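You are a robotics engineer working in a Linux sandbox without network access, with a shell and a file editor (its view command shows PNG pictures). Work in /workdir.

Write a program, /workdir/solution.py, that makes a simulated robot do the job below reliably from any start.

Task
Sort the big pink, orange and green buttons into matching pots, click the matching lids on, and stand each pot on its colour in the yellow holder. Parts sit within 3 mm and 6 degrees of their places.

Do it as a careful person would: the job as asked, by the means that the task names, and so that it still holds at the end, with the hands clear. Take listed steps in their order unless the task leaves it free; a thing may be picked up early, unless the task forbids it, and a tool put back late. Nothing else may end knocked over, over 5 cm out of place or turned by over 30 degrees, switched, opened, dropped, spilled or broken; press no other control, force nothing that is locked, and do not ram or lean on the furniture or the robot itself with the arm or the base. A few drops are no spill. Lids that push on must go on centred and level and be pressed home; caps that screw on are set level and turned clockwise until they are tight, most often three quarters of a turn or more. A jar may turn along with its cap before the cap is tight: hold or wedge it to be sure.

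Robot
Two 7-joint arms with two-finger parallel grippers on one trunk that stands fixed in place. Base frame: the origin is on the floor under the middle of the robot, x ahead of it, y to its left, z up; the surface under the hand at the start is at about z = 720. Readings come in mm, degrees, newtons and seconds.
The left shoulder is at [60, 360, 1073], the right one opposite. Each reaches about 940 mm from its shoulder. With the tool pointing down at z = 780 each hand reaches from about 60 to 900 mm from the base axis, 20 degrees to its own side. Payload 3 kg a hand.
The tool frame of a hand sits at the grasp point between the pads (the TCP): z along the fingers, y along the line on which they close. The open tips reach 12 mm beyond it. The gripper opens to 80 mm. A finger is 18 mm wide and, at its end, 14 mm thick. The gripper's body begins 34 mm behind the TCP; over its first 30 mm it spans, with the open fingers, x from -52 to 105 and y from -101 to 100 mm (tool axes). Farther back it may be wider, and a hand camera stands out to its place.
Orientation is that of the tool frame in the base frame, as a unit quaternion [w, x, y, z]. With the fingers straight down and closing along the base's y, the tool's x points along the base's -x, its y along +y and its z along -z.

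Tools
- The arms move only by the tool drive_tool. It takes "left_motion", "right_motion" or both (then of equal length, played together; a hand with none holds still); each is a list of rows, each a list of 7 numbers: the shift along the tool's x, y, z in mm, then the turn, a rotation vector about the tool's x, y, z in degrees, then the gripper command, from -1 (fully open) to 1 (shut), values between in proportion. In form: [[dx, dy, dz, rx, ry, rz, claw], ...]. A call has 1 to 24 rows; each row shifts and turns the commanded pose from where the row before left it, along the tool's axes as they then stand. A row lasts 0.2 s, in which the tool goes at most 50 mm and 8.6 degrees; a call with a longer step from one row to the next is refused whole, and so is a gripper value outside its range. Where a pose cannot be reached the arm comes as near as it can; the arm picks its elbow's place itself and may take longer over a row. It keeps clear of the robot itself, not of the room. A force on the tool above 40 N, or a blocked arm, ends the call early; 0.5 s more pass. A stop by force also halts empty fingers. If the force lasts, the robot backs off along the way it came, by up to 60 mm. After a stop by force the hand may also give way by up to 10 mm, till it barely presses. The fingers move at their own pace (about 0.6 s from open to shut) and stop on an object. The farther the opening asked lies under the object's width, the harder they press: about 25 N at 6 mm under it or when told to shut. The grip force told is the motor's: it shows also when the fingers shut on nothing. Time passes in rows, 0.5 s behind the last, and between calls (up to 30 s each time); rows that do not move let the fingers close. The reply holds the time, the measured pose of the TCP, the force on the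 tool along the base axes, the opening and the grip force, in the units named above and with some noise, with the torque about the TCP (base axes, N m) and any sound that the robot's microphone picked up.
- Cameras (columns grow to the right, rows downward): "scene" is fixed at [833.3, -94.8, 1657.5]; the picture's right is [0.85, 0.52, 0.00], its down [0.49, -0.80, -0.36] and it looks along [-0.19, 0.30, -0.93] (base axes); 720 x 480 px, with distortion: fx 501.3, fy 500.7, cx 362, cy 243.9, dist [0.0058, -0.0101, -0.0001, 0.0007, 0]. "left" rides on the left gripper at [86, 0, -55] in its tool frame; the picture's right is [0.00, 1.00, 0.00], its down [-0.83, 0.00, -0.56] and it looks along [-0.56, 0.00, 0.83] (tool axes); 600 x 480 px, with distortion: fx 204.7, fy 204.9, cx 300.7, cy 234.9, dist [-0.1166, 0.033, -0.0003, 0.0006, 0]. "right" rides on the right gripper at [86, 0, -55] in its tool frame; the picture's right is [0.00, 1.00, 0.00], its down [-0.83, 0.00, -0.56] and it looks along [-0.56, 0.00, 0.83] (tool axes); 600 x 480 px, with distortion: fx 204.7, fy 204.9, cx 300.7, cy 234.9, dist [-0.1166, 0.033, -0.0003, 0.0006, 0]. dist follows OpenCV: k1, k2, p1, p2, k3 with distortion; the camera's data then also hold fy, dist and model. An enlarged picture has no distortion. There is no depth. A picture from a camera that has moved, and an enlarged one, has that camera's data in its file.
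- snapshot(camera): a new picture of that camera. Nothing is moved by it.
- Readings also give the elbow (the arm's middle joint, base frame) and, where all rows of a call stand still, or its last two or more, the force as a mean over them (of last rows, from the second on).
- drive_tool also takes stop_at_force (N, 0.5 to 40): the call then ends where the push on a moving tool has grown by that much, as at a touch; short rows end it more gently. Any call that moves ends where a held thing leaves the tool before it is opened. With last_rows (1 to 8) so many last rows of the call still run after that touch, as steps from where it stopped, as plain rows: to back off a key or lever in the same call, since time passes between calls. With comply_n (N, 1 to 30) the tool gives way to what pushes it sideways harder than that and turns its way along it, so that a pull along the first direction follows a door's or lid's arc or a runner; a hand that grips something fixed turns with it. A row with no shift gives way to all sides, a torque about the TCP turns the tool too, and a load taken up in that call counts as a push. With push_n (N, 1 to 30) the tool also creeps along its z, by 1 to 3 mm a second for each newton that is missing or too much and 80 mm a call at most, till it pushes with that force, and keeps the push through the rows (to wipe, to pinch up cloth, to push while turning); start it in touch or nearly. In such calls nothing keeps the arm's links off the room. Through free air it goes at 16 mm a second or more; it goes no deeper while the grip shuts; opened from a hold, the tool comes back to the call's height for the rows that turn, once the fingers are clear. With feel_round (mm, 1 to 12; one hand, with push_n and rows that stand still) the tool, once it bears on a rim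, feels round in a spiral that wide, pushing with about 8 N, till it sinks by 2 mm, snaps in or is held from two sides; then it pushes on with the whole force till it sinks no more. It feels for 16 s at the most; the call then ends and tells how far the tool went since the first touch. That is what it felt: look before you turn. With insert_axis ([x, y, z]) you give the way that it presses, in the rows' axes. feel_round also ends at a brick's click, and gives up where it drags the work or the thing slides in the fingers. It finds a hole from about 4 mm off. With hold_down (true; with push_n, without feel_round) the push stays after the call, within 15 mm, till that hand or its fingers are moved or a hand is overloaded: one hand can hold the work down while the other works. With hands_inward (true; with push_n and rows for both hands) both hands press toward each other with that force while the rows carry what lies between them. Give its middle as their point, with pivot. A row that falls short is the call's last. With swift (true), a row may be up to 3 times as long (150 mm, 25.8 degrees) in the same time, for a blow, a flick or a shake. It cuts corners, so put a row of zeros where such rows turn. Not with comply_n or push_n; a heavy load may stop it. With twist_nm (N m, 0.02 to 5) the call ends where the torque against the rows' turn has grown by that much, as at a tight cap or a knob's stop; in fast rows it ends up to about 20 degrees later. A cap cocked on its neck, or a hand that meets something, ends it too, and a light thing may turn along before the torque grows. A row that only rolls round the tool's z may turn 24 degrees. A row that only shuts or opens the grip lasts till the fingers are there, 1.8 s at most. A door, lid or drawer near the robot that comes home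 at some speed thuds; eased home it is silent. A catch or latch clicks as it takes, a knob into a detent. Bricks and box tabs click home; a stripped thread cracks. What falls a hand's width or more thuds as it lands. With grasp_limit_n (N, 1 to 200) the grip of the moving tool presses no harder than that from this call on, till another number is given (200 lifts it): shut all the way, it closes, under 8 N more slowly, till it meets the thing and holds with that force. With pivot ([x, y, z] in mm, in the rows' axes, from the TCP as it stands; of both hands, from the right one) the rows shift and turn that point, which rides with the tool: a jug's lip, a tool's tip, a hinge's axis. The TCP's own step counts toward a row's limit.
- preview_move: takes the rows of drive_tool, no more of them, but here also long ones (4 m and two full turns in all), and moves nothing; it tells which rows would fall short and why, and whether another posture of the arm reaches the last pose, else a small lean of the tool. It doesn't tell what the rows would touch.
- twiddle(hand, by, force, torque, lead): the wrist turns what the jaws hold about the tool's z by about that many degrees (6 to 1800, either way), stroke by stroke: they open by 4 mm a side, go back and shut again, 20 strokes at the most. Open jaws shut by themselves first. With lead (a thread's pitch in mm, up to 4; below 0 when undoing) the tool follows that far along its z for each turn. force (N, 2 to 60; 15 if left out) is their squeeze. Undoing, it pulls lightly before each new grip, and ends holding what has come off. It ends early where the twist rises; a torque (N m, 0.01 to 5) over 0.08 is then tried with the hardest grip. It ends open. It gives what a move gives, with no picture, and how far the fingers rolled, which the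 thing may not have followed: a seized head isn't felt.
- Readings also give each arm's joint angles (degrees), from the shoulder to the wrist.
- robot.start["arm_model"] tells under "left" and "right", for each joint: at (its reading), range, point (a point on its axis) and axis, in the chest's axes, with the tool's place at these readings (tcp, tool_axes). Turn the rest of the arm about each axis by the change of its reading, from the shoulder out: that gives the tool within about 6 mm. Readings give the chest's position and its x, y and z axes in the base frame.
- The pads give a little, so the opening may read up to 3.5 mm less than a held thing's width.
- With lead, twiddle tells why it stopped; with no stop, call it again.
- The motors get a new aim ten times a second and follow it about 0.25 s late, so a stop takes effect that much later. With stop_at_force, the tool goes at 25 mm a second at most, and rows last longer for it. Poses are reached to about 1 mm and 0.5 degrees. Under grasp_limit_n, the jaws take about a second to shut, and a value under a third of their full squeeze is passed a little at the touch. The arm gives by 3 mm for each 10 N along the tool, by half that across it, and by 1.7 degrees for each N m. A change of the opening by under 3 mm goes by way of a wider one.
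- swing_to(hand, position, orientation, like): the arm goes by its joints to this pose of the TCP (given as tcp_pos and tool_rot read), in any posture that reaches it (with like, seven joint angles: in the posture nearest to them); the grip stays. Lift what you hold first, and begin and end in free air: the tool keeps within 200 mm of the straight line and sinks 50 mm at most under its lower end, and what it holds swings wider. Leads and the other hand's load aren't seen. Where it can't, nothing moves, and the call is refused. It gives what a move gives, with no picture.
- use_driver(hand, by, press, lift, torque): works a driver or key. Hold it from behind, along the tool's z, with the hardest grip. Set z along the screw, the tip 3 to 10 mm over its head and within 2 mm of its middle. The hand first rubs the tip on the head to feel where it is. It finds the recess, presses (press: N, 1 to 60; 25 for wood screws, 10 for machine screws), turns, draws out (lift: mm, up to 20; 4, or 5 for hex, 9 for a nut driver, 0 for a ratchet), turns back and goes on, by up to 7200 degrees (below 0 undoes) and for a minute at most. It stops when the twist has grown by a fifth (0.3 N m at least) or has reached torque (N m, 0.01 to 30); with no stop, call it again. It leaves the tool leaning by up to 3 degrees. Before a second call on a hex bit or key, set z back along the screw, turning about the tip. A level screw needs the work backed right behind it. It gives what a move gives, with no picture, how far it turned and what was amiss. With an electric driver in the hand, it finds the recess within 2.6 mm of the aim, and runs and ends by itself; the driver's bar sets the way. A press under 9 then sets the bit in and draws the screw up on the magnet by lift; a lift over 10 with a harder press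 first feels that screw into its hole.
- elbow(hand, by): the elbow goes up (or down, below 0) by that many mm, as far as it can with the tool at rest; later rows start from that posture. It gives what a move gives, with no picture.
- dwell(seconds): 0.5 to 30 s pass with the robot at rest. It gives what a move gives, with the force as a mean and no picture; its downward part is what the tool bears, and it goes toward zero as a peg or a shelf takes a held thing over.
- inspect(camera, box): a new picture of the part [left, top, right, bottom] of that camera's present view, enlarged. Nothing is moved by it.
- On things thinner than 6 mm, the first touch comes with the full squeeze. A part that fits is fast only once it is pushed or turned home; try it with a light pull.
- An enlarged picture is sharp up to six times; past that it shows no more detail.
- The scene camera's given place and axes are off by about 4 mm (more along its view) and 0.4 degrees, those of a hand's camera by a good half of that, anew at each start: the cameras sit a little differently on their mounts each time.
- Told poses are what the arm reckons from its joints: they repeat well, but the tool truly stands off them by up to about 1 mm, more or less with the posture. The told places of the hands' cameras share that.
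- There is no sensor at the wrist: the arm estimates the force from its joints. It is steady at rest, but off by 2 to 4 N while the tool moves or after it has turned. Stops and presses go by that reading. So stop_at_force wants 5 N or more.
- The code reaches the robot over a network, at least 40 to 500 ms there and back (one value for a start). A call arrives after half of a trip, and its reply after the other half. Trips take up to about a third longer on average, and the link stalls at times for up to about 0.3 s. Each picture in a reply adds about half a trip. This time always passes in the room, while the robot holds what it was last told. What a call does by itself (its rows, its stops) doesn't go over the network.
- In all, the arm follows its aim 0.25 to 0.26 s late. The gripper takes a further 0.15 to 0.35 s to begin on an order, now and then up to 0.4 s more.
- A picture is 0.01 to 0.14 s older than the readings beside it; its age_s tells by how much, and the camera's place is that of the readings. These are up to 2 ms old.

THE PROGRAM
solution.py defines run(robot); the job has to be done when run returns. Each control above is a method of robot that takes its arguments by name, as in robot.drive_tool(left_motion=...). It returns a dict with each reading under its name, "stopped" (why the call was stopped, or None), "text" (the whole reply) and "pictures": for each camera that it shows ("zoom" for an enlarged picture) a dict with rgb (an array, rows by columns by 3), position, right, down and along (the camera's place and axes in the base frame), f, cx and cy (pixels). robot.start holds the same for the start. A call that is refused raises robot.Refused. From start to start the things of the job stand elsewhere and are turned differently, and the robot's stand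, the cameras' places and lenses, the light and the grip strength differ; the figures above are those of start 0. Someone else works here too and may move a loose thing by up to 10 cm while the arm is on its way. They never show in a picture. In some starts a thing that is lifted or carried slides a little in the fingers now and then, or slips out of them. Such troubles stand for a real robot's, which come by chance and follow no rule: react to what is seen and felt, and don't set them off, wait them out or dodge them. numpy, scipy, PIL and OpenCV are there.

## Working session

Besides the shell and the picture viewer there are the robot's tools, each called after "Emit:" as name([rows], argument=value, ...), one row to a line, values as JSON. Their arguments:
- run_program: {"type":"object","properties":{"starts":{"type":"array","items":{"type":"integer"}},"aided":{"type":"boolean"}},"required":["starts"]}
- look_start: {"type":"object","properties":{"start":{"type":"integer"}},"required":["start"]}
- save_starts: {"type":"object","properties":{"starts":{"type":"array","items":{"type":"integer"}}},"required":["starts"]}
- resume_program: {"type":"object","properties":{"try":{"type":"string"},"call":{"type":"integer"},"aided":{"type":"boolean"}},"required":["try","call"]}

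Start 0 reads:
time: 0.0
left_tcp_pos: [421.8, 306.5, 1004.9]
left_tool_rot: [0.0, 0.0, 1.0, 0.0]
left_ft_force: [0.0, 0.0, 0.0]
left_ft_torque: [0.0, 0.0, 0.0]
left_gripper_width: 79.9
left_finger_force: 0.1
left_joint angles: [4.6, -27.3, 3.9, 156.6, 2.4, 50.7, 6.6]
left_elbow: [-12.1, 360.0, 1391.9]
right_tcp_pos: [575.4, -117.2, 975.0]
right_tool_rot: [-0.001, 0.001, 1.0, 0.0]
right_ft_force: [0.0, 0.0, 0.0]
right_ft_torque: [0.0, 0.0, 0.0]
right_gripper_width: 79.9
right_finger_force: 0.0
right_joint angles: [21.4, 10.2, 3.9, 120.5, -0.9, 49.5, 25.9]
right_elbow: [185.0, -304.8, 1370.0]
chest position: [-0.1, -0.2, 1072.9]
chest axes: [[1.0, -0.0002, 0.0], [0.0002, 1.0, 0.0], [0.0, 0.0, 1.0]]
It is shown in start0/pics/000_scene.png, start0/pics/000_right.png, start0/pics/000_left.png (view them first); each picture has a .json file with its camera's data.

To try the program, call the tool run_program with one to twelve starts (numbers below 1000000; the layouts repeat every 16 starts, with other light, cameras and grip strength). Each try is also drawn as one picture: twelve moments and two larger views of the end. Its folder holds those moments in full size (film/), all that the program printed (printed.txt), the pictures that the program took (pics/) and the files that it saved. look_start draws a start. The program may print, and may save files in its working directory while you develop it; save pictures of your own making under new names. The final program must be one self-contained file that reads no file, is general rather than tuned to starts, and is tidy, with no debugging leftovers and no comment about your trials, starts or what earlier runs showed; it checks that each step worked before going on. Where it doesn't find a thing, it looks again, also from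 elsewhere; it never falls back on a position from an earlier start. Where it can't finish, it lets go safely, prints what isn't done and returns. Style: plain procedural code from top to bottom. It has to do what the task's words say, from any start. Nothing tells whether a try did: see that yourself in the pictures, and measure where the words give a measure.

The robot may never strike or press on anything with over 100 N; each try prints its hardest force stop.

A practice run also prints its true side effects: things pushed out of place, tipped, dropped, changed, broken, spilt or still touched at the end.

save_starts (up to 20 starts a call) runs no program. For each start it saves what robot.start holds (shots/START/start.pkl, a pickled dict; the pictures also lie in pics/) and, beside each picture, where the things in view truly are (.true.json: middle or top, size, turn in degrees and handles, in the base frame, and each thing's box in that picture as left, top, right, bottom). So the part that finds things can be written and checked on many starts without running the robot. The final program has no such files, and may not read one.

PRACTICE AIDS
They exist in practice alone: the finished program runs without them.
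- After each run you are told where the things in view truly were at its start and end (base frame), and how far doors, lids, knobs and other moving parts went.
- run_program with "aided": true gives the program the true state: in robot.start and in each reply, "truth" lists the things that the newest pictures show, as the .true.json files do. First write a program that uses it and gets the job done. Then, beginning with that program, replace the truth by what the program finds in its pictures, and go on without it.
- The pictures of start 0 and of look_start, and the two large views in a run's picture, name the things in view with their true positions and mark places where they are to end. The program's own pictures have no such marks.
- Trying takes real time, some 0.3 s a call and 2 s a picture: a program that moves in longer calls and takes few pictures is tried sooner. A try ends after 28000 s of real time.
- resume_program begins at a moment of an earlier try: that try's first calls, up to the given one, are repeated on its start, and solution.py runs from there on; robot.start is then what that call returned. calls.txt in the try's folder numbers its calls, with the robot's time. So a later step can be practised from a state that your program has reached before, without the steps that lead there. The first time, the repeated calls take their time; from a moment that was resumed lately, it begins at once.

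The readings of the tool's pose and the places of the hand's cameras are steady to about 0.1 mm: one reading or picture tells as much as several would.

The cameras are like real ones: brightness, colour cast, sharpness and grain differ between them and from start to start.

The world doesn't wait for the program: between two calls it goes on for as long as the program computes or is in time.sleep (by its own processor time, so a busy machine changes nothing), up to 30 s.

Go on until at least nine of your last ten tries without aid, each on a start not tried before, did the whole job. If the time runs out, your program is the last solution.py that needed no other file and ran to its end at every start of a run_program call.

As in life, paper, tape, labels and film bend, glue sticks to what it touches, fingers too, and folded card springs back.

```bash
cd /workdir; ls -laR . | head -60; cat start0/pics/*.json; nproc; python3 -c "import cv2, numpy, scipy; print(cv2.__version__, numpy.__version__, scipy.__version__)"
```

```text
.:
total 16
drwxr-xr-x  4 agent agent 4096 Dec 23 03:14 .
drwxr-xr-x 22 root  root  4096 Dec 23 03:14 ..
drwxr-xr-x  2 agent agent 4096 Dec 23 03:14 pics
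drwxr-xr-x  3 agent agent 4096 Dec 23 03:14 start0

./pics:
total 8
drwxr-xr-x 2 agent agent 4096 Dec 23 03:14 .
drwxr-xr-x 4 agent agent 4096 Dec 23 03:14 ..

./start0:
total 12
drwxr-xr-x 3 agent agent 4096 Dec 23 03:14 .
drwxr-xr-x 4 agent agent 4096 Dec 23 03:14 ..
drwxr-xr-x 2 agent agent 4096 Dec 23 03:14 pics

./start0/pics:
total 1224
drwxr-xr-x 2 agent agent   4096 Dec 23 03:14 .
drwxr-xr-x 3 agent agent   4096 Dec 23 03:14 ..
-rw-r--r-- 1 agent agent    271 Jan  1  1970 000_left.json
-rw-r--r-- 1 agent agent 386828 Jan  1  1970 000_left.png
-rw-r--r-- 1 agent agent    274 Jan  1  1970 000_right.json
-rw-r--r-- 1 agent agent 410239 Jan  1  1970 000_right.png
-rw-r--r-- 1 agent agent    274 Jan  1  1970 000_scene.json
-rw-r--r-- 1 agent agent 427891 Jan  1  1970 000_scene.png
{"position": [336.6, 306.0, 1059.5], "right": [0.0002, 1.0, -0.0002], "down": [0.8278, -0.0001, 0.561], "along": [0.561, -0.0003, -0.8278], "f": 204.7, "cx": 300.7, "cy": 234.9, "fy": 204.9, "dist": [-0.1166, 0.033, -0.0003, 0.0006, 0], "model": "radial", "age_s": 0.049}{"position": [490.5, -116.9, 1030.1], "right": [0.0015, 1.0, -0.0007], "down": [0.8283, -0.0009, 0.5603], "along": [0.5603, -0.0014, -0.8283], "f": 204.7, "cx": 300.7, "cy": 234.9, "fy": 204.9, "dist": [-0.1166, 0.033, -0.0003, 0.0006, 0], "model": "radial", "age_s": 0.038}{"position": [833.3, -94.8, 1657.5], "right": [0.8531, 0.5217, 0.0], "down": [0.4876, -0.7973, -0.3558], "along": [-0.1856, 0.3035, -0.9346], "f": 501.3, "cx": 362.0, "cy": 243.9, "fy": 500.7, "dist": [0.0058, -0.0101, -0.0001, 0.0007, 0], "model": "radial", "age_s": 0.098}2
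4.12.0 2.3.5 1.16.1
```

View /workdir/start0/pics/000_scene.png

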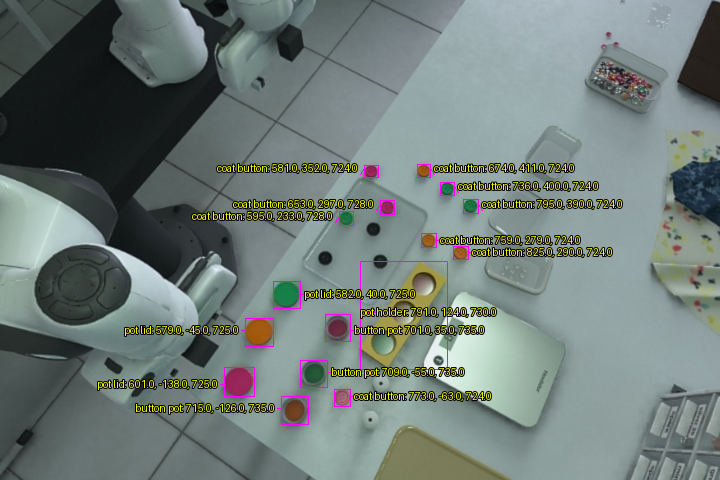

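View /workdir/start0/pics/000_right.png

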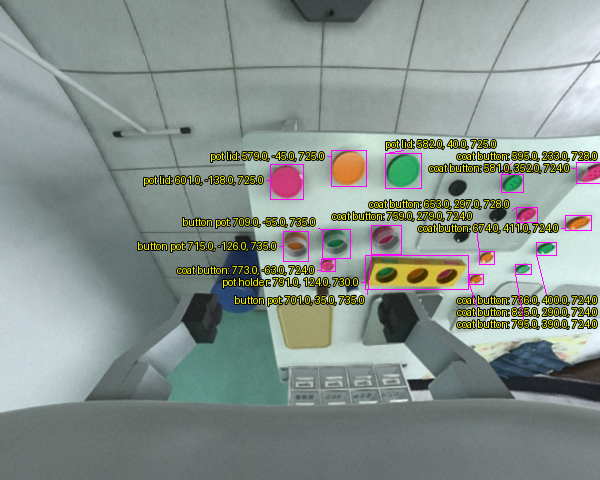

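View /workdir/start0/pics/000_left.png

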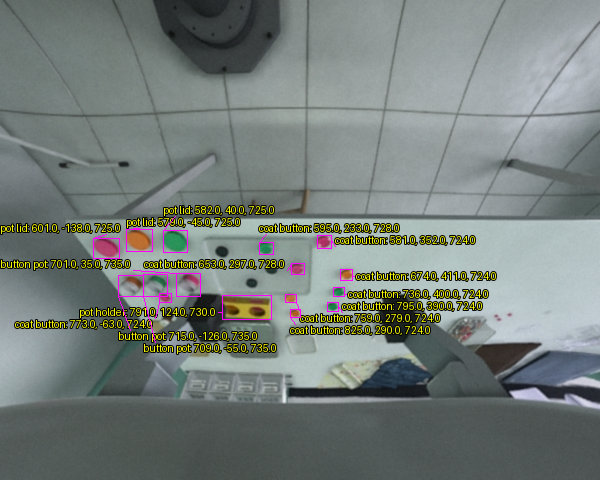

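Emit:
save_starts(starts=[0,1,2,3,4,5,6,7,8,9,10,11,12,13,14,15])

```text
shots/0: start.pkl, pics/000_scene.true.json, pics/000_right.true.json, pics/000_left.true.json
shots/1: start.pkl, pics/000_scene.true.json, pics/000_right.true.json, pics/000_left.true.json
shots/2: start.pkl, pics/000_scene.true.json, pics/000_right.true.json, pics/000_left.true.json
shots/3: start.pkl, pics/000_scene.true.json, pics/000_right.true.json, pics/000_left.true.json
shots/4: start.pkl, pics/000_scene.true.json, pics/000_right.true.json, pics/000_left.true.json
shots/5: start.pkl, pics/000_scene.true.json, pics/000_right.true.json, pics/000_left.true.json
shots/6: start.pkl, pics/000_scene.true.json, pics/000_right.true.json, pics/000_left.true.json
shots/7: start.pkl, pics/000_scene.true.json, pics/000_right.true.json, pics/000_left.true.json
shots/8: start.pkl, pics/000_scene.true.json, pics/000_right.true.json, pics/000_left.true.json
shots/9: start.pkl, pics/000_scene.true.json, pics/000_right.true.json, pics/000_left.true.json
shots/10: start.pkl, pics/000_scene.true.json, pics/000_right.true.json, pics/000_left.true.json
shots/11: start.pkl, pics/000_scene.true.json, pics/000_right.true.json, pics/000_left.true.json
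shots/12: start.pkl, pics/000_scene.true.json, pics/000_right.true.json, pics/000_left.true.json
shots/13: start.pkl, pics/000_scene.true.json, pics/000_right.true.json, pics/000_left.true.json
shots/14: start.pkl, pics/000_scene.true.json, pics/000_right.true.json, pics/000_left.true.json
shots/15: start.pkl, pics/000_scene.true.json, pics/000_right.true.json, pics/000_left.true.json
```

```bash
cd /workdir; ls shots/0/pics; cat shots/0/pics/000_scene.true.json; echo; python3 -c "
import pickle
s=pickle.load(open('shots/0/start.pkl','rb'))
for k,v in s.items():
    if k=='pictures':
        for c,p in v.items(): print(c,{a:(b if a!='rgb' else b.shape) for a,b in p.items()})
    else: print(k,v)
"
```

```text
000_left.json
000_left.png
000_left.true.json
000_right.json
000_right.png
000_right.true.json
000_scene.json
000_scene.png
000_scene.true.json
{"time_s": 0.0, "things": [{"name": "pot holder", "centre": [791.0, 124.0, 730.0], "size": [202.0, 62.0, 21.0], "yaw": -93.0, "tilt": 0, "foot_top_z": [720.0, 741.0], "box": [360, 261, 447, 369]}, {"name": "coat button", "centre": [759.0, 279.0, 724.0], "size": [28.0, 28.0, 8.0], "yaw": 105.0, "tilt": 0, "foot_top_z": [720.0, 727.0], "box": [421, 233, 436, 247]}, {"name": "coat button", "centre": [653.0, 297.0, 728.0], "size": [28.0, 28.0, 8.0], "yaw": 65.0, "tilt": 0, "foot_top_z": [724.0, 731.0], "box": [380, 200, 394, 214]}, {"name": "coat button", "centre": [595.0, 233.0, 728.0], "size": [28.0, 28.0, 8.0], "yaw": 64.0, "tilt": 0, "foot_top_z": [724.0, 731.0], "box": [339, 211, 353, 225]}, {"name": "coat button", "centre": [736.0, 400.0, 724.0], "size": [28.0, 28.0, 8.0], "yaw": -87.0, "tilt": 0, "foot_top_z": [720.0, 727.0], "box": [440, 182, 454, 195]}, {"name": "coat button", "centre": [674.0, 411.0, 724.0], "size":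 [28.0, 28.0, 8.0], "yaw": -82.0, "tilt": 0, "foot_top_z": [720.0, 727.0], "box": [417, 164, 430, 177]}, {"name": "coat button", "centre": [773.0, -63.0, 724.0], "size": [28.0, 28.0, 8.0], "yaw": 133.0, "tilt": 0, "foot_top_z": [720.0, 727.0], "box": [334, 389, 350, 406]}, {"name": "coat button", "centre": [581.0, 352.0, 724.0], "size": [28.0, 28.0, 8.0], "yaw": -3.0, "tilt": 0, "foot_top_z": [720.0, 727.0], "box": [364, 165, 378, 177]}, {"name": "coat button", "centre": [825.0, 290.0, 724.0], "size": [28.0, 28.0, 8.0], "yaw": 163.0, "tilt": 0, "foot_top_z": [720.0, 727.0], "box": [453, 246, 468, 259]}, {"name": "coat button", "centre": [795.0, 390.0, 724.0], "size": [28.0, 28.0, 8.0], "yaw": -132.0, "tilt": 0, "foot_top_z": [720.0, 727.0], "box": [463, 199, 478, 213]}, {"name": "button pot", "centre": [701.0, 35.0, 735.0], "size": [44.0, 44.0, 31.0], "yaw": -73.0, "tilt": 0, "foot_top_z": [720.0, 751.0], "box": [325, 314, 350, 341]}, {"name": "button pot", "centre": [715.0, -126.0, 735.0], "size": [44.0, 44.0, 31.0], "yaw": 83.0, "tilt": 0, "foot_top_z": [720.0, 751.0], "box": [281, 396, 308, 424]}, {"name": "button pot", "centre": [709.0, -55.0, 735.0], "size": [44.0, 44.0, 31.0], "yaw": -93.0, "tilt": 0, "foot_top_z": [720.0, 751.0], "box": [300, 360, 327, 387]}, {"name": "pot lid", "centre": [601.0, -138.0, 725.0], "size": [50.0, 50.0, 10.0], "yaw": -82.0, "tilt": 0, "foot_top_z": [720.0, 730.0], "box": [224, 367, 254, 396]}, {"name": "pot lid", "centre": [579.0, -45.0, 725.0], "size": [50.0, 50.0, 10.0], "yaw": -88.0, "tilt": 0, "foot_top_z": [720.0, 730.0], "box": [245, 318, 273, 346]}, {"name": "pot lid", "centre": [582.0, 40.0, 725.0], "size": [50.0, 50.0, 10.0], "yaw": -54.0, "tilt": 0, "foot_top_z": [720.0, 730.0], "box": [273, 281, 300, 308]}]}
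stopped None
text time: 0.0
left_tcp_pos: [421.8, 306.5, 1004.9]
left_tool_rot: [0.0, 0.0, 1.0, 0.0]
left_ft_force: [0.0, 0.0, 0.0]
left_ft_torque: [0.0, 0.0, 0.0]
left_gripper_width: 79.9
left_finger_force: 0.1
left_joint angles: [4.6, -27.3, 3.9, 156.6, 2.4, 50.7, 6.6]
left_elbow: [-12.1, 360.0, 1391.9]
right_tcp_pos: [575.4, -117.2, 975.0]
right_tool_rot: [-0.001, 0.001, 1.0, 0.0]
right_ft_force: [0.0, 0.0, 0.0]
right_ft_torque: [0.0, 0.0, 0.0]
right_gripper_width: 79.9
right_finger_force: 0.0
right_joint angles: [21.4, 10.2, 3.9, 120.5, -0.9, 49.5, 25.9]
right_elbow: [185.0, -304.8, 1370.0]
chest position: [-0.1, -0.2, 1072.9]
chest axes: [[1.0, -0.0002, 0.0], [0.0002, 1.0, 0.0], [0.0, 0.0, 1.0]]
time 0.0
left_tcp_pos [421.8, 306.5, 1004.9]
left_tool_rot [0.0, 0.0, 1.0, 0.0]
left_ft_force [0.0, 0.0, 0.0]
left_ft_torque [0.0, 0.0, 0.0]
left_gripper_width 79.9
left_finger_force 0.1
left_joint angles [4.6, -27.3, 3.9, 156.6, 2.4, 50.7, 6.6]
left_elbow [-12.1, 360.0, 1391.9]
right_tcp_pos [575.4, -117.2, 975.0]
right_tool_rot [-0.001, 0.001, 1.0, 0.0]
right_ft_force [0.0, 0.0, 0.0]
right_ft_torque [0.0, 0.0, 0.0]
right_gripper_width 79.9
right_finger_force 0.0
right_joint angles [21.4, 10.2, 3.9, 120.5, -0.9, 49.5, 25.9]
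right_elbow [185.0, -304.8, 1370.0]
chest position [-0.1, -0.2, 1072.9]
chest axes [[1.0, -0.0002, 0.0], [0.0002, 1.0, 0.0], [0.0, 0.0, 1.0]]
scene {'position': array([ 833.3,  -94.8, 1657.5]), 'right': array([0.8531, 0.5217, 0.    ]), 'down': array([ 0.4876, -0.7973, -0.3558]), 'along': array([-0.1856,  0.3035, -0.9346]), 'f': 501.3, 'cx': 362.0, 'cy': 243.9, 'fy': 500.7, 'dist': array([ 0.0058, -0.0101, -0.0001,  0.0007,  0.    ]), 'model': 'radial', 'age_s': 0.098, 'rgb': (480, 720, 3)}
right {'position': array([ 490.5, -116.9, 1030.1]), 'right': array([ 1.5e-03,  1.0e+00, -7.0e-04]), 'down': array([ 0.8283, -0.0009,  0.5603]), 'along': array([ 0.5603, -0.0014, -0.8283]), 'f': 204.7, 'cx': 300.7, 'cy': 234.9, 'fy': 204.9, 'dist': array([-0.1166,  0.033 , -0.0003,  0.0006,  0.    ]), 'model': 'radial', 'age_s': 0.038, 'rgb': (480, 600, 3)}
left {'position': array([ 336.6,  306. , 1059.5]), 'right': array([ 2.e-04,  1.e+00, -2.e-04]), 'down': array([ 8.278e-01, -1.000e-04,  5.610e-01]), 'along': array([ 5.610e-01, -3.000e-04, -8.278e-01]), 'f': 204.7, 'cx': 300.7, 'cy': 234.9, 'fy': 204.9, 'dist': array([-0.1166,  0.033 , -0.0003,  0.0006,  0.    ]), 'model': 'radial', 'age_s': 0.049, 'rgb': (480, 600, 3)}
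arm_model {'left': {'at': [4.62, -27.34, 3.9, 156.62, 2.36, 50.73, 6.63], 'range': [[-164.0, 164.0], [-99.0, 99.0], [-164.0, 164.0], [6.0, 174.0], [-164.0, 164.0], [-33.0, 179.0], [-209.0, 119.0]], 'point': [[60.0, 360.0, 0.0], [60.0, 360.0, 0.0], [-84.7, 371.7, 280.7], [-12.2, 360.2, 318.5], [334.4, 316.6, 139.0], [334.4, 316.6, 139.0], [421.7, 306.5, 31.9]], 'axis': [[0.0, 0.0, -1.0], [0.0805, 0.9968, 0.0], [0.4578, -0.037, -0.8883], [0.1406, 0.9896, 0.0312], [-0.7685, 0.0892, 0.6336], [0.1148, 0.9934, -0.0006], [0.0008, 0.0005, 1.0]], 'slides': [False, False, False, False, False, False, False], 'tcp': [421.6, 306.4, -68.1], 'tool_axes': [[-1.0, -0.0006, 0.0008], [-0.0006, 1.0, -0.0005], [-0.0008, -0.0005, -1.0]]}, 'right': {'at': [21.4, 10.17, 3.94, 120.48, -0.91, 49.49, 25.92], 'range': [[-164.0, 164.0], [-99.0, 99.0], [-164.0, 164.0], [6.0, 174.0], [-164.0, 164.0], [-33.0, 179.0], [-209.0, 119.0]], 'point': [[60.0, -360.0, 0.0], [60.0, -360.0, 0.0], [111.9, -339.7, 311.0], [185.3, -304.8, 296.5], [496.5, -155.3, 109.1], [496.5, -155.3, 109.1], [575.5, -117.0, 2.0]], 'axis': [[0.0, 0.0, 1.0], [-0.3648, 0.9311, 0.0], [0.1644, 0.0644, 0.9843], [-0.427, 0.9042, 0.0121], [0.683, 0.3313, -0.651], [-0.4364, 0.8998, 0.0001], [-0.0017, -0.0007, -1.0]], 'slides': [False, False, False, False, False, False, False], 'tcp': [575.3, -117.1, -98.0], 'tool_axes': [[-1.0, 0.0008, 0.0017], [0.0008, 1.0, -0.0007], [-0.0017, -0.0007, -1.0]]}}
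```

```bash
cd /workdir; mkdir -p tmp; python3 -c "
import cv2, numpy as np
for g in range(4):
    ims=[cv2.imread(f'shots/{i}/pics/000_scene.png') for i in range(4*g,4*g+4)]
    for k,im in enumerate(ims): cv2.putText(im,str(4*g+k),(10,30),0,1,(0,0,255),2)
    cv2.imwrite(f'tmp/m{g}.png',np.vstack([np.hstack(ims[:2]),np.hstack(ims[2:])]))
"
```

```text
(no output)
```

View /workdir/tmp/m0.png

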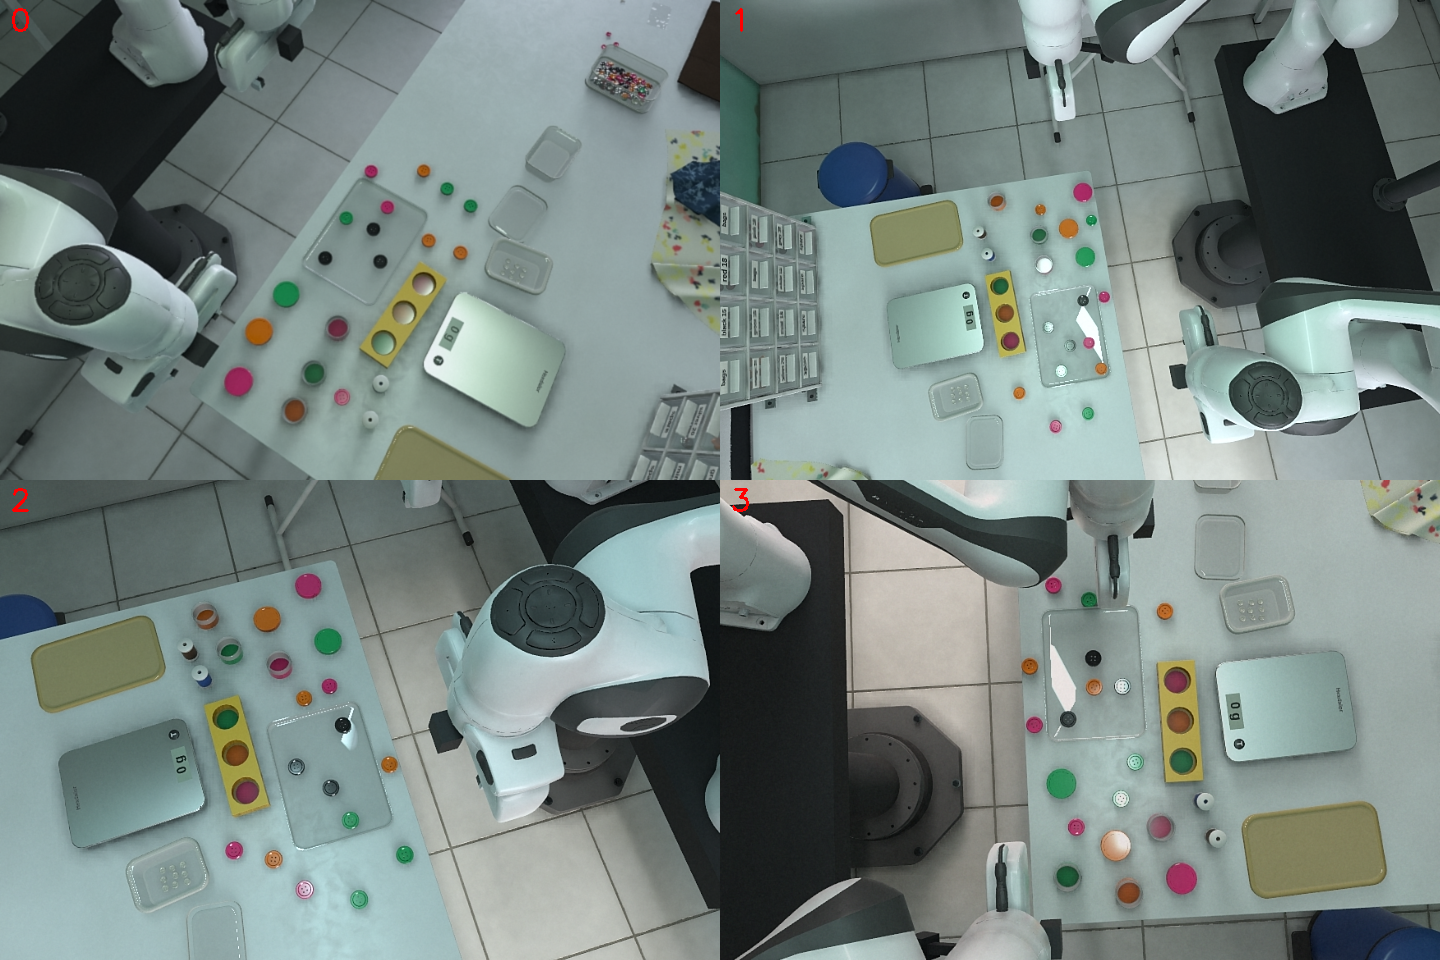

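View /workdir/tmp/m1.png

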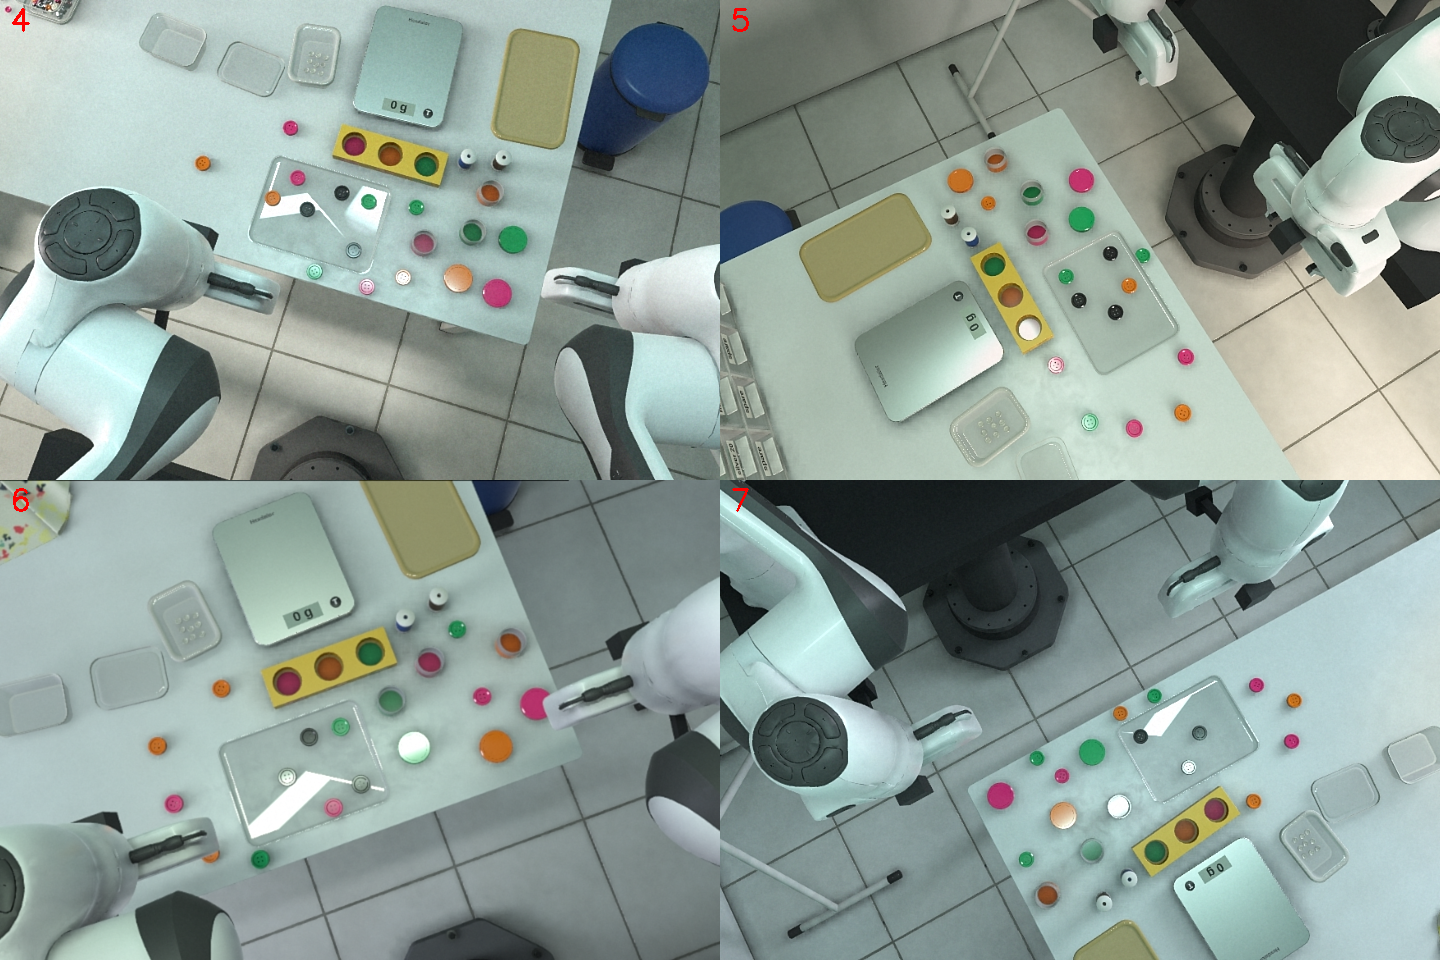

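View /workdir/tmp/m2.png

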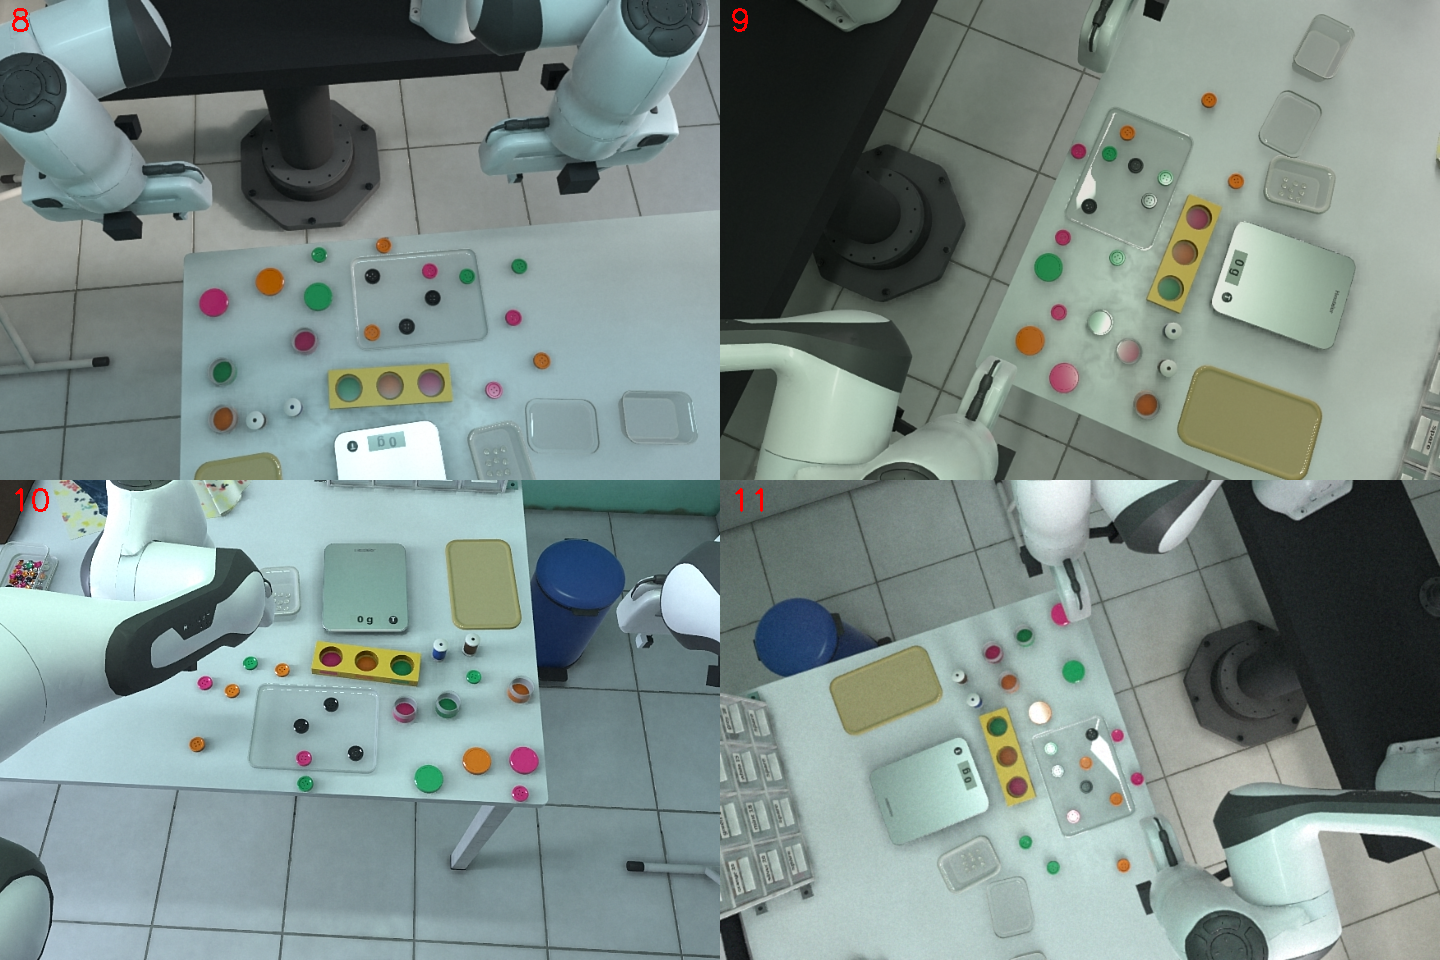

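View /workdir/tmp/m3.png

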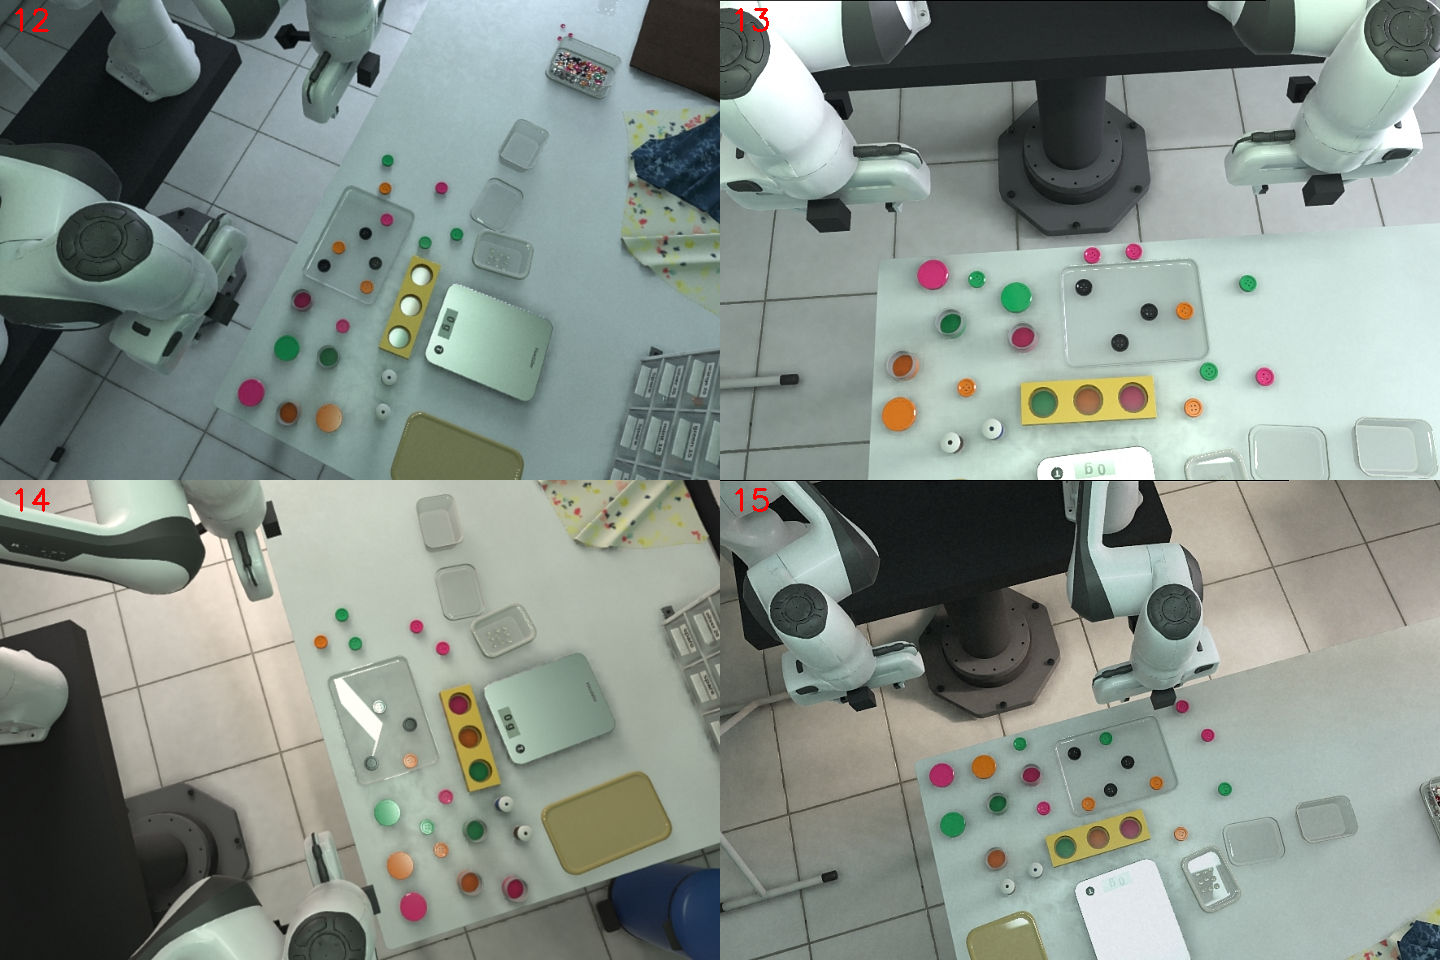

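```bash
cd /workdir; cat > tmp/truth.py <<'E'
import json,pickle,numpy as np
def truth(i):
    T={}
    for c in ('scene','left','right'):
        try: d=json.load(open(f'/workdir/shots/{i}/pics/000_{c}.true.json'))
        except FileNotFoundError: continue
        for t in d['things']: T[(t['name'],tuple(t['centre']))]=t
    return list(T.values())
if __name__=='__main__':
  for i in range(16):
    s=pickle.load(open(f'shots/{i}/start.pkl','rb'))
    T=truth(i)
    print(i,'L',s['left_tcp_pos'],'R',s['right_tcp_pos'],'cam',s['pictures']['scene']['position'],s['pictures']['scene']['f'],s['pictures']['left']['f'], s['left_tool_rot'], s['chest position'])
    for n in sorted({t['name'] for t in T}):
        print('   ',n,[tuple(int(x) for x in t['centre'])+((t['yaw'],) if 'holder' in n else ())+(('tilt',t['tilt']) if t['tilt'] else ()) for t in T if t['name']==n],{tuple(t['size']) for t in T if t['name']==n})
E
python3 tmp/truth.py
```

```text
0 L [421.8, 306.5, 1004.9] R [575.4, -117.2, 975.0] cam [ 833.3  -94.8 1657.5] 501.3 204.7 [0.0, 0.0, 1.0, 0.0] [-0.1, -0.2, 1072.9]
    button pot [(701, 35, 735), (715, -126, 735), (709, -55, 735)] {(44.0, 44.0, 31.0)}
    coat button [(759, 279, 724), (653, 297, 728), (595, 233, 728), (736, 400, 724), (674, 411, 724), (773, -63, 724), (581, 352, 724), (825, 290, 724), (795, 390, 724)] {(28.0, 28.0, 8.0)}
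    pot holder [(791, 124, 730, -93.0)] {(202.0, 62.0, 21.0)}
    pot lid [(601, -138, 725), (579, -45, 725), (582, 40, 725)] {(50.0, 50.0, 10.0)}
1 L [487.2, 300.0, 1009.5] R [640.6, -244.7, 1065.3] cam [ 670.6  195.7 1746.2] 407.8 204.7 [0.0, 0.0, 1.0, 0.0] [0.1, 0.1, 1072.9]
    button pot [(737, 36, 735), (834, -148, 735), (739, -42, 735)] {(44.0, 44.0, 31.0)}
    coat button [(639, 306, 728), (767, 418, 724), (601, -61, 724), (687, 402, 724), (727, -111, 724), (602, 139, 724), (658, 242, 728), (841, 330, 724), (734, 296, 728)] {(28.0, 28.0, 8.0)}
    pot holder [(848, 139, 730, -86.0)] {(202.0, 62.0, 21.0)}
    pot lid [(611, -139, 725), (662, -49, 725), (632, 32, 725)] {(50.0, 50.0, 10.0)}
2 L [539.7, 208.4, 1050.8] R [505.5, -178.7, 1051.4] cam [ 711.9  362.5 1666.5] 572.1 204.7 [0.0, 0.0, 1.0, -0.001] [0.1, -0.1, 1072.8]
    button pot [(735, -100, 735), (843, -235, 735), (814, -152, 735)] {(44.0, 44.0, 31.0)}
    coat button [(598, 128, 724), (880, 197, 724), (687, 202, 728), (618, 279, 724), (708, -29, 724), (659, -40, 724), (786, 287, 724), (822, 228, 724), (707, 325, 724)] {(28.0, 28.0, 8.0)}
    pot holder [(843, 42, 730, -88.0)] {(202.0, 62.0, 21.0)}
    pot lid [(645, -251, 725), (736, -202, 725), (639, -126, 725)] {(50.0, 50.0, 10.0)}
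3 L [622.9, 288.5, 986.6] R [492.6, -176.6, 1023.6] cam [ 576.2  -13.3 1731.6] 594.7 204.7 [0.0, 0.001, 1.0, 0.0] [0.1, 0.1, 1073.0]
    button pot [(698, -99, 735), (639, -202, 735), (541, -170, 735)] {(44.0, 44.0, 31.0)}
    coat button [(732, 267, 724), (498, 83, 724), (603, 294, 724), (636, -49, 724), (602, 141, 728), (559, -92, 724), (542, 324, 724), (495, 184, 724), (664, 11, 724)] {(28.0, 28.0, 8.0)}
    pot holder [(742, 75, 730, -90.0)] {(202.0, 62.0, 21.0)}
    pot lid [(728, -185, 725), (623, -126, 725), (538, -18, 725)] {(50.0, 50.0, 10.0)}
4 L [469.9, 230.9, 1061.6] R [582.4, -262.8, 995.8] cam [ 447.9   23.8 1737. ] 574.3 204.7 [0.0, 0.001, 1.0, 0.0] [0.2, 0.1, 1073.0]
    button pot [(652, -27, 735), (774, -117, 735), (695, -104, 735)] {(44.0, 44.0, 31.0)}
    coat button [(585, -8, 724), (550, 48, 724), (550, 145, 724), (714, 3, 724), (683, 401, 724), (705, 225, 728), (794, 267, 724), (656, 257, 728), (699, 89, 728)] {(28.0, 28.0, 8.0)}
    pot holder [(792, 75, 730, -90.0)] {(202.0, 62.0, 21.0)}
    pot lid [(604, -174, 725), (610, -102, 725), (705, -178, 725)] {(50.0, 50.0, 10.0)}
5 L [423.4, 317.7, 967.9] R [483.2, -47.7, 1010.1] cam [ 816.8  421.9 1680.6] 543.9 204.7 [0.0, 0.001, 1.0, 0.0] [-0.1, 0.1, 1073.0]
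    button pot [(707, 37, 735), (706, -142, 735), (677, -41, 735)] {(44.0, 44.0, 31.0)}
    coat button [(642, 444, 724), (791, 270, 724), (786, 381, 724), (554, 171, 724), (760, -68, 724), (586, 368, 724), (726, 426, 724), (607, 210, 728), (699, 139, 728)] {(28.0, 28.0, 8.0)}
    pot holder [(804, 124, 730, -88.0)] {(202.0, 62.0, 21.0)}
    pot lid [(578, -23, 725), (787, -138, 725), (618, 51, 725)] {(50.0, 50.0, 10.0)}
6 L [589.5, 343.3, 1028.1] R [588.8, -208.9, 1017.9] cam [ 553.   101.3 1716.1] 644.2 204.7 [0.0, 0.0, 1.0, 0.0] [0.0, -0.1, 1073.0]
    button pot [(747, -75, 735), (734, -204, 735), (710, 3, 735)] {(44.0, 44.0, 31.0)}
    coat button [(585, 337, 724), (671, -134, 724), (785, -136, 724), (551, 269, 724), (767, 364, 724), (587, 140, 728), (674, 366, 724), (820, 244, 724), (699, 89, 728)] {(28.0, 28.0, 8.0)}
    pot holder [(792, 74, 730, -89.0)] {(202.0, 62.0, 21.0)}
    pot lid [(631, -209, 725), (590, -125, 725), (631, -6, 725)] {(50.0, 50.0, 10.0)}
7 L [542.4, 238.4, 1061.9] R [556.5, -229.2, 1062.0] cam [ 695.5  -64.  1757.2] 540.5 204.7 [0.0, 0.0, 1.0, 0.0] [0.0, 0.2, 1072.8]
    button pot [(750, -12, 735), (827, -205, 735), (797, -95, 735)] {(44.0, 44.0, 31.0)}
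    coat button [(738, 383, 724), (803, 337, 724), (597, -103, 724), (600, 152, 724), (598, 78, 724), (649, -78, 724), (677, 335, 724), (865, 215, 724), (753, -210, 724)] {(28.0, 28.0, 8.0)}
    pot holder [(849, 74, 730, -84.0)] {(202.0, 62.0, 21.0)}
    pot lid [(626, -197, 725), (715, -111, 725), (637, -6, 725)] {(50.0, 50.0, 10.0)}
8 L [583.9, 362.4, 1062.7] R [575.0, -164.8, 1009.3] cam [ 886.6   94.2 1710.4] 569.4 204.7 [0.0, -0.001, 1.0, 0.0] [0.1, 0.0, 1073.1]
    button pot [(712, 13, 735), (827, -126, 735), (751, -127, 735)] {(44.0, 44.0, 31.0)}
    coat button [(778, 412, 724), (604, 242, 728), (556, 46, 724), (608, 404, 724), (706, 129, 728), (700, 377, 724), (819, 323, 724), (548, 165, 724), (620, 307, 728)] {(28.0, 28.0, 8.0)}
    pot holder [(798, 150, 730, -91.0)] {(202.0, 62.0, 21.0)}
    pot lid [(628, -143, 725), (599, -44, 725), (634, 40, 725)] {(50.0, 50.0, 10.0)}
9 L [574.3, 307.7, 1066.2] R [611.9, -233.6, 1026.9] cam [ 679.2  -72.7 1725. ] 570.7 204.7 [0.0, 0.0, 1.0, 0.0] [0.1, 0.0, 1073.0]
    button pot [(766, -70, 735), (827, -140, 735), (702, -44, 735)] {(44.0, 44.0, 31.0)}
    coat button [(832, 285, 724), (584, 69, 724), (712, 240, 728), (687, 73, 724), (732, 410, 724), (630, -55, 724), (548, 227, 724), (617, 292, 728), (602, 243, 728)] {(28.0, 28.0, 8.0)}
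    pot holder [(792, 125, 730, -90.0)] {(202.0, 62.0, 21.0)}
    pot lid [(682, -154, 725), (603, -119, 725), (582, 10, 725)] {(50.0, 50.0, 10.0)}
10 L [625.9, 301.7, 996.6] R [610.2, -341.0, 1044.1] cam [ 156.6   58.2 1712.2] 594.6 204.7 [0.0, 0.0, 1.0, 0.0] [0.2, 0.1, 1073.1]
    button pot [(644, 4, 735), (696, -210, 735), (658, -75, 735)] {(44.0, 44.0, 31.0)}
    coat button [(721, 239, 724), (541, 180, 728), (495, 174, 724), (733, 301, 724), (559, 375, 724), (496, -200, 724), (685, 381, 724), (671, 328, 724), (726, -126, 724)] {(28.0, 28.0, 8.0)}
    pot holder [(740, 78, 730, -95.0)] {(202.0, 62.0, 21.0)}
    pot lid [(559, -210, 725), (553, -126, 725), (515, -41, 725)] {(50.0, 50.0, 10.0)}
11 L [631.6, 297.1, 996.3] R [631.7, -207.3, 1007.3] cam [ 705.9  101.7 1698.8] 451.2 204.7 [0.001, 0.0, 1.0, 0.0] [0.1, -0.0, 1072.9]
    button pot [(802, -201, 735), (790, -128, 735), (725, -215, 735)] {(44.0, 44.0, 31.0)}
    coat button [(683, 322, 724), (604, 59, 724), (825, 278, 724), (863, 210, 724), (652, 186, 728), (595, 161, 724), (750, 191, 728), (688, 93, 728), (749, 39, 728)] {(28.0, 28.0, 8.0)}
    pot holder [(842, 25, 730, -90.0)] {(202.0, 62.0, 21.0)}
    pot lid [(630, -237, 725), (747, -43, 725), (648, -105, 725)] {(50.0, 50.0, 10.0)}
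12 L [562.2, 303.7, 1036.0] R [544.5, -92.9, 1024.9] cam [ 791.7 -117.4 1677.6] 466.2 204.7 [0.0, 0.0, 1.0, 0.0] [-0.1, -0.2, 1073.0]
    button pot [(600, 4, 735), (676, -198, 735), (698, -74, 735)] {(44.0, 44.0, 31.0)}
    coat button [(616, 138, 728), (760, 361, 724), (831, 274, 724), (777, 228, 724), (648, 307, 724), (682, 239, 728), (696, -7, 724), (706, 86, 728), (624, 372, 724)] {(28.0, 28.0, 8.0)}
    pot holder [(803, 87, 730, -86.0)] {(202.0, 62.0, 21.0)}
    pot lid [(592, -197, 725), (749, -174, 725), (615, -93, 725)] {(50.0, 50.0, 10.0)}
13 L [569.9, 259.5, 1001.3] R [580.5, -280.8, 1040.0] cam [ 902.5  -34.8 1705.5] 625.7 204.7 [0.0, 0.0, 1.0, 0.0] [-0.1, 0.2, 1073.0]
    button pot [(683, -112, 735), (714, -300, 735), (652, -226, 735)] {(44.0, 44.0, 31.0)}
    coat button [(656, 148, 728), (548, 77, 724), (616, 258, 724), (578, -185, 724), (753, -203, 724), (550, 7, 724), (768, 259, 724), (807, 142, 724), (754, 174, 724)] {(28.0, 28.0, 8.0)}
    pot holder [(786, -17, 730, -91.0)] {(202.0, 62.0, 21.0)}
    pot lid [(566, -257, 725), (786, -305, 725), (614, -122, 725)] {(50.0, 50.0, 10.0)}
14 L [562.8, 369.5, 1018.2] R [543.3, -159.1, 975.9] cam [ 605.1  -58.2 1760.2] 531.3 204.7 [0.0, 0.0, 1.0, 0.0] [-0.2, -0.0, 1073.1]
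    button pot [(839, -262, 735), (763, -227, 735), (804, -140, 735)] {(44.0, 44.0, 31.0)}
    coat button [(631, 305, 724), (773, -64, 724), (697, 281, 724), (721, -108, 724), (732, -156, 724), (827, 279, 724), (863, 220, 724), (729, 21, 728), (689, 348, 724)] {(28.0, 28.0, 8.0)}
    pot holder [(852, 31, 730, -92.0)] {(202.0, 62.0, 21.0)}
    pot lid [(651, -238, 725), (650, -161, 725), (656, -60, 725)] {(50.0, 50.0, 10.0)}
15 L [609.9, 264.4, 1017.7] R [486.0, -185.7, 1032.1] cam [ 942.2   41.4 2028.8] 644.2 204.7 [0.0, 0.0, 1.0, 0.0] [0.2, -0.0, 1072.9]
    button pot [(630, 30, 735), (775, -80, 735), (669, -50, 735)] {(44.0, 44.0, 31.0)}
    coat button [(720, 127, 728), (573, 380, 724), (597, 202, 728), (768, 406, 724), (830, 289, 724), (702, 36, 724), (649, 411, 724), (717, 274, 728), (556, 25, 724)] {(28.0, 28.0, 8.0)}
    pot holder [(792, 125, 730, -90.0)] {(202.0, 62.0, 21.0)}
    pot lid [(577, -148, 725), (584, -60, 725), (683, -149, 725)] {(50.0, 50.0, 10.0)}
```

```bash
cd /workdir; cat > tmp/base.py <<'E'
import numpy as np, cv2, pickle
from scipy.spatial.transform import Rotation as Rot

S = {}
def note(r):
    S['r'] = r
    return r
def pose(hand):
    r = S['r']; w,x,y,z = r[hand+'_tool_rot']
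    return np.array(r[hand+'_tcp_pos'],float), Rot.from_quat([x,y,z,w])
def down(yaw=0, lean=0):
    return Rot.from_euler('z',yaw,degrees=True)*Rot.from_euler('y',180+lean,degrees=True)
def claw(w): return float(np.clip(1-w/40,-1,1))
def rows_to(p0,R0,p1,R1,w,step=45,turn=8):
    rv=(R0.inv()*R1).as_rotvec(degrees=True)
    n=int(max(1,np.ceil(np.linalg.norm(p1-p0)/step),np.ceil(np.linalg.norm(rv)/turn)))
    out=[];R=R0
    for i in range(n):
        out.append([*map(float,R.inv().apply((p1-p0)/n)),*map(float,rv/n),claw(w)])
        R=R*Rot.from_rotvec(rv/n,degrees=True)
    return out
def go(robot,hand,p,R,w,step=45,**kw):
    p0,R0=pose(hand)
    rows=rows_to(p0,R0,np.array(p,float),R,w,step)
    for i in range(0,len(rows),24):
        r=note(robot.drive_tool(**{hand+'_motion':rows[i:i+24]},**kw))
    print('go',hand,np.round(p,1),'->',r[hand+'_tcp_pos'],np.round((R.inv()*pose(hand)[1]).as_rotvec(degrees=True),2),'F',r[hand+'_ft_force'],'w',r[hand+'_gripper_width'],r[hand+'_finger_force'],r['stopped'],'t',r['time'],list(r['pictures']))
    return r
def save(name,r):
    for c,p in r['pictures'].items():
        cv2.imwrite(f'{name}_{c}.png',p['rgb'][...,::-1])
    pickle.dump(r,open(name+'.pkl','wb'))
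E
cat tmp/base.py > solution.py; cat >> solution.py <<'E'
def run(robot):
    note(robot.start)
    r=robot.inspect(camera='scene',box=[215,300,395,420]); print(r['text']); save('z1',r)
    print({k:v for k,v in r['pictures']['zoom'].items() if k!='rgb'}, r['pictures']['zoom']['rgb'].shape)
    r=robot.inspect(camera='scene',box=[290,170,470,290]); save('z2',r)
    r=go(robot,'right',[701,35,830],down(0),40); print(r['text']); save('a',r)
    r=robot.snapshot(camera='right'); print(r['text']); save('b',r)
    r=robot.inspect(camera='right',box=[200,200,400,360]); save('c',r)
    print({k:v for k,v in r['pictures']['zoom'].items() if k!='rgb'}, r['pictures']['zoom']['rgb'].shape)
    r=go(robot,'right',[701,35,780],down(0),60)
    r=robot.snapshot(camera='right'); save('d',r)
    r=robot.inspect(camera='right',box=[200,150,400,310]); save('e',r)
    r=go(robot,'right',[791,124,790],down(0),60)
    r=robot.snapshot(camera='right'); save('f',r)
    r=robot.inspect(camera='right',box=[140,130,460,350]); save('g',r)
    r=go(robot,'right',[582,40,790],down(0),60)
    r=go(robot,'right',[582,40,760],down(0),60)
    r=robot.inspect(camera='right',box=[200,150,400,310]); save('h',r)
    r=robot.snapshot(camera='scene'); save('i',r)
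    r=robot.snapshot(camera='left'); save('j',r)
E
```

```text
(no output)
```

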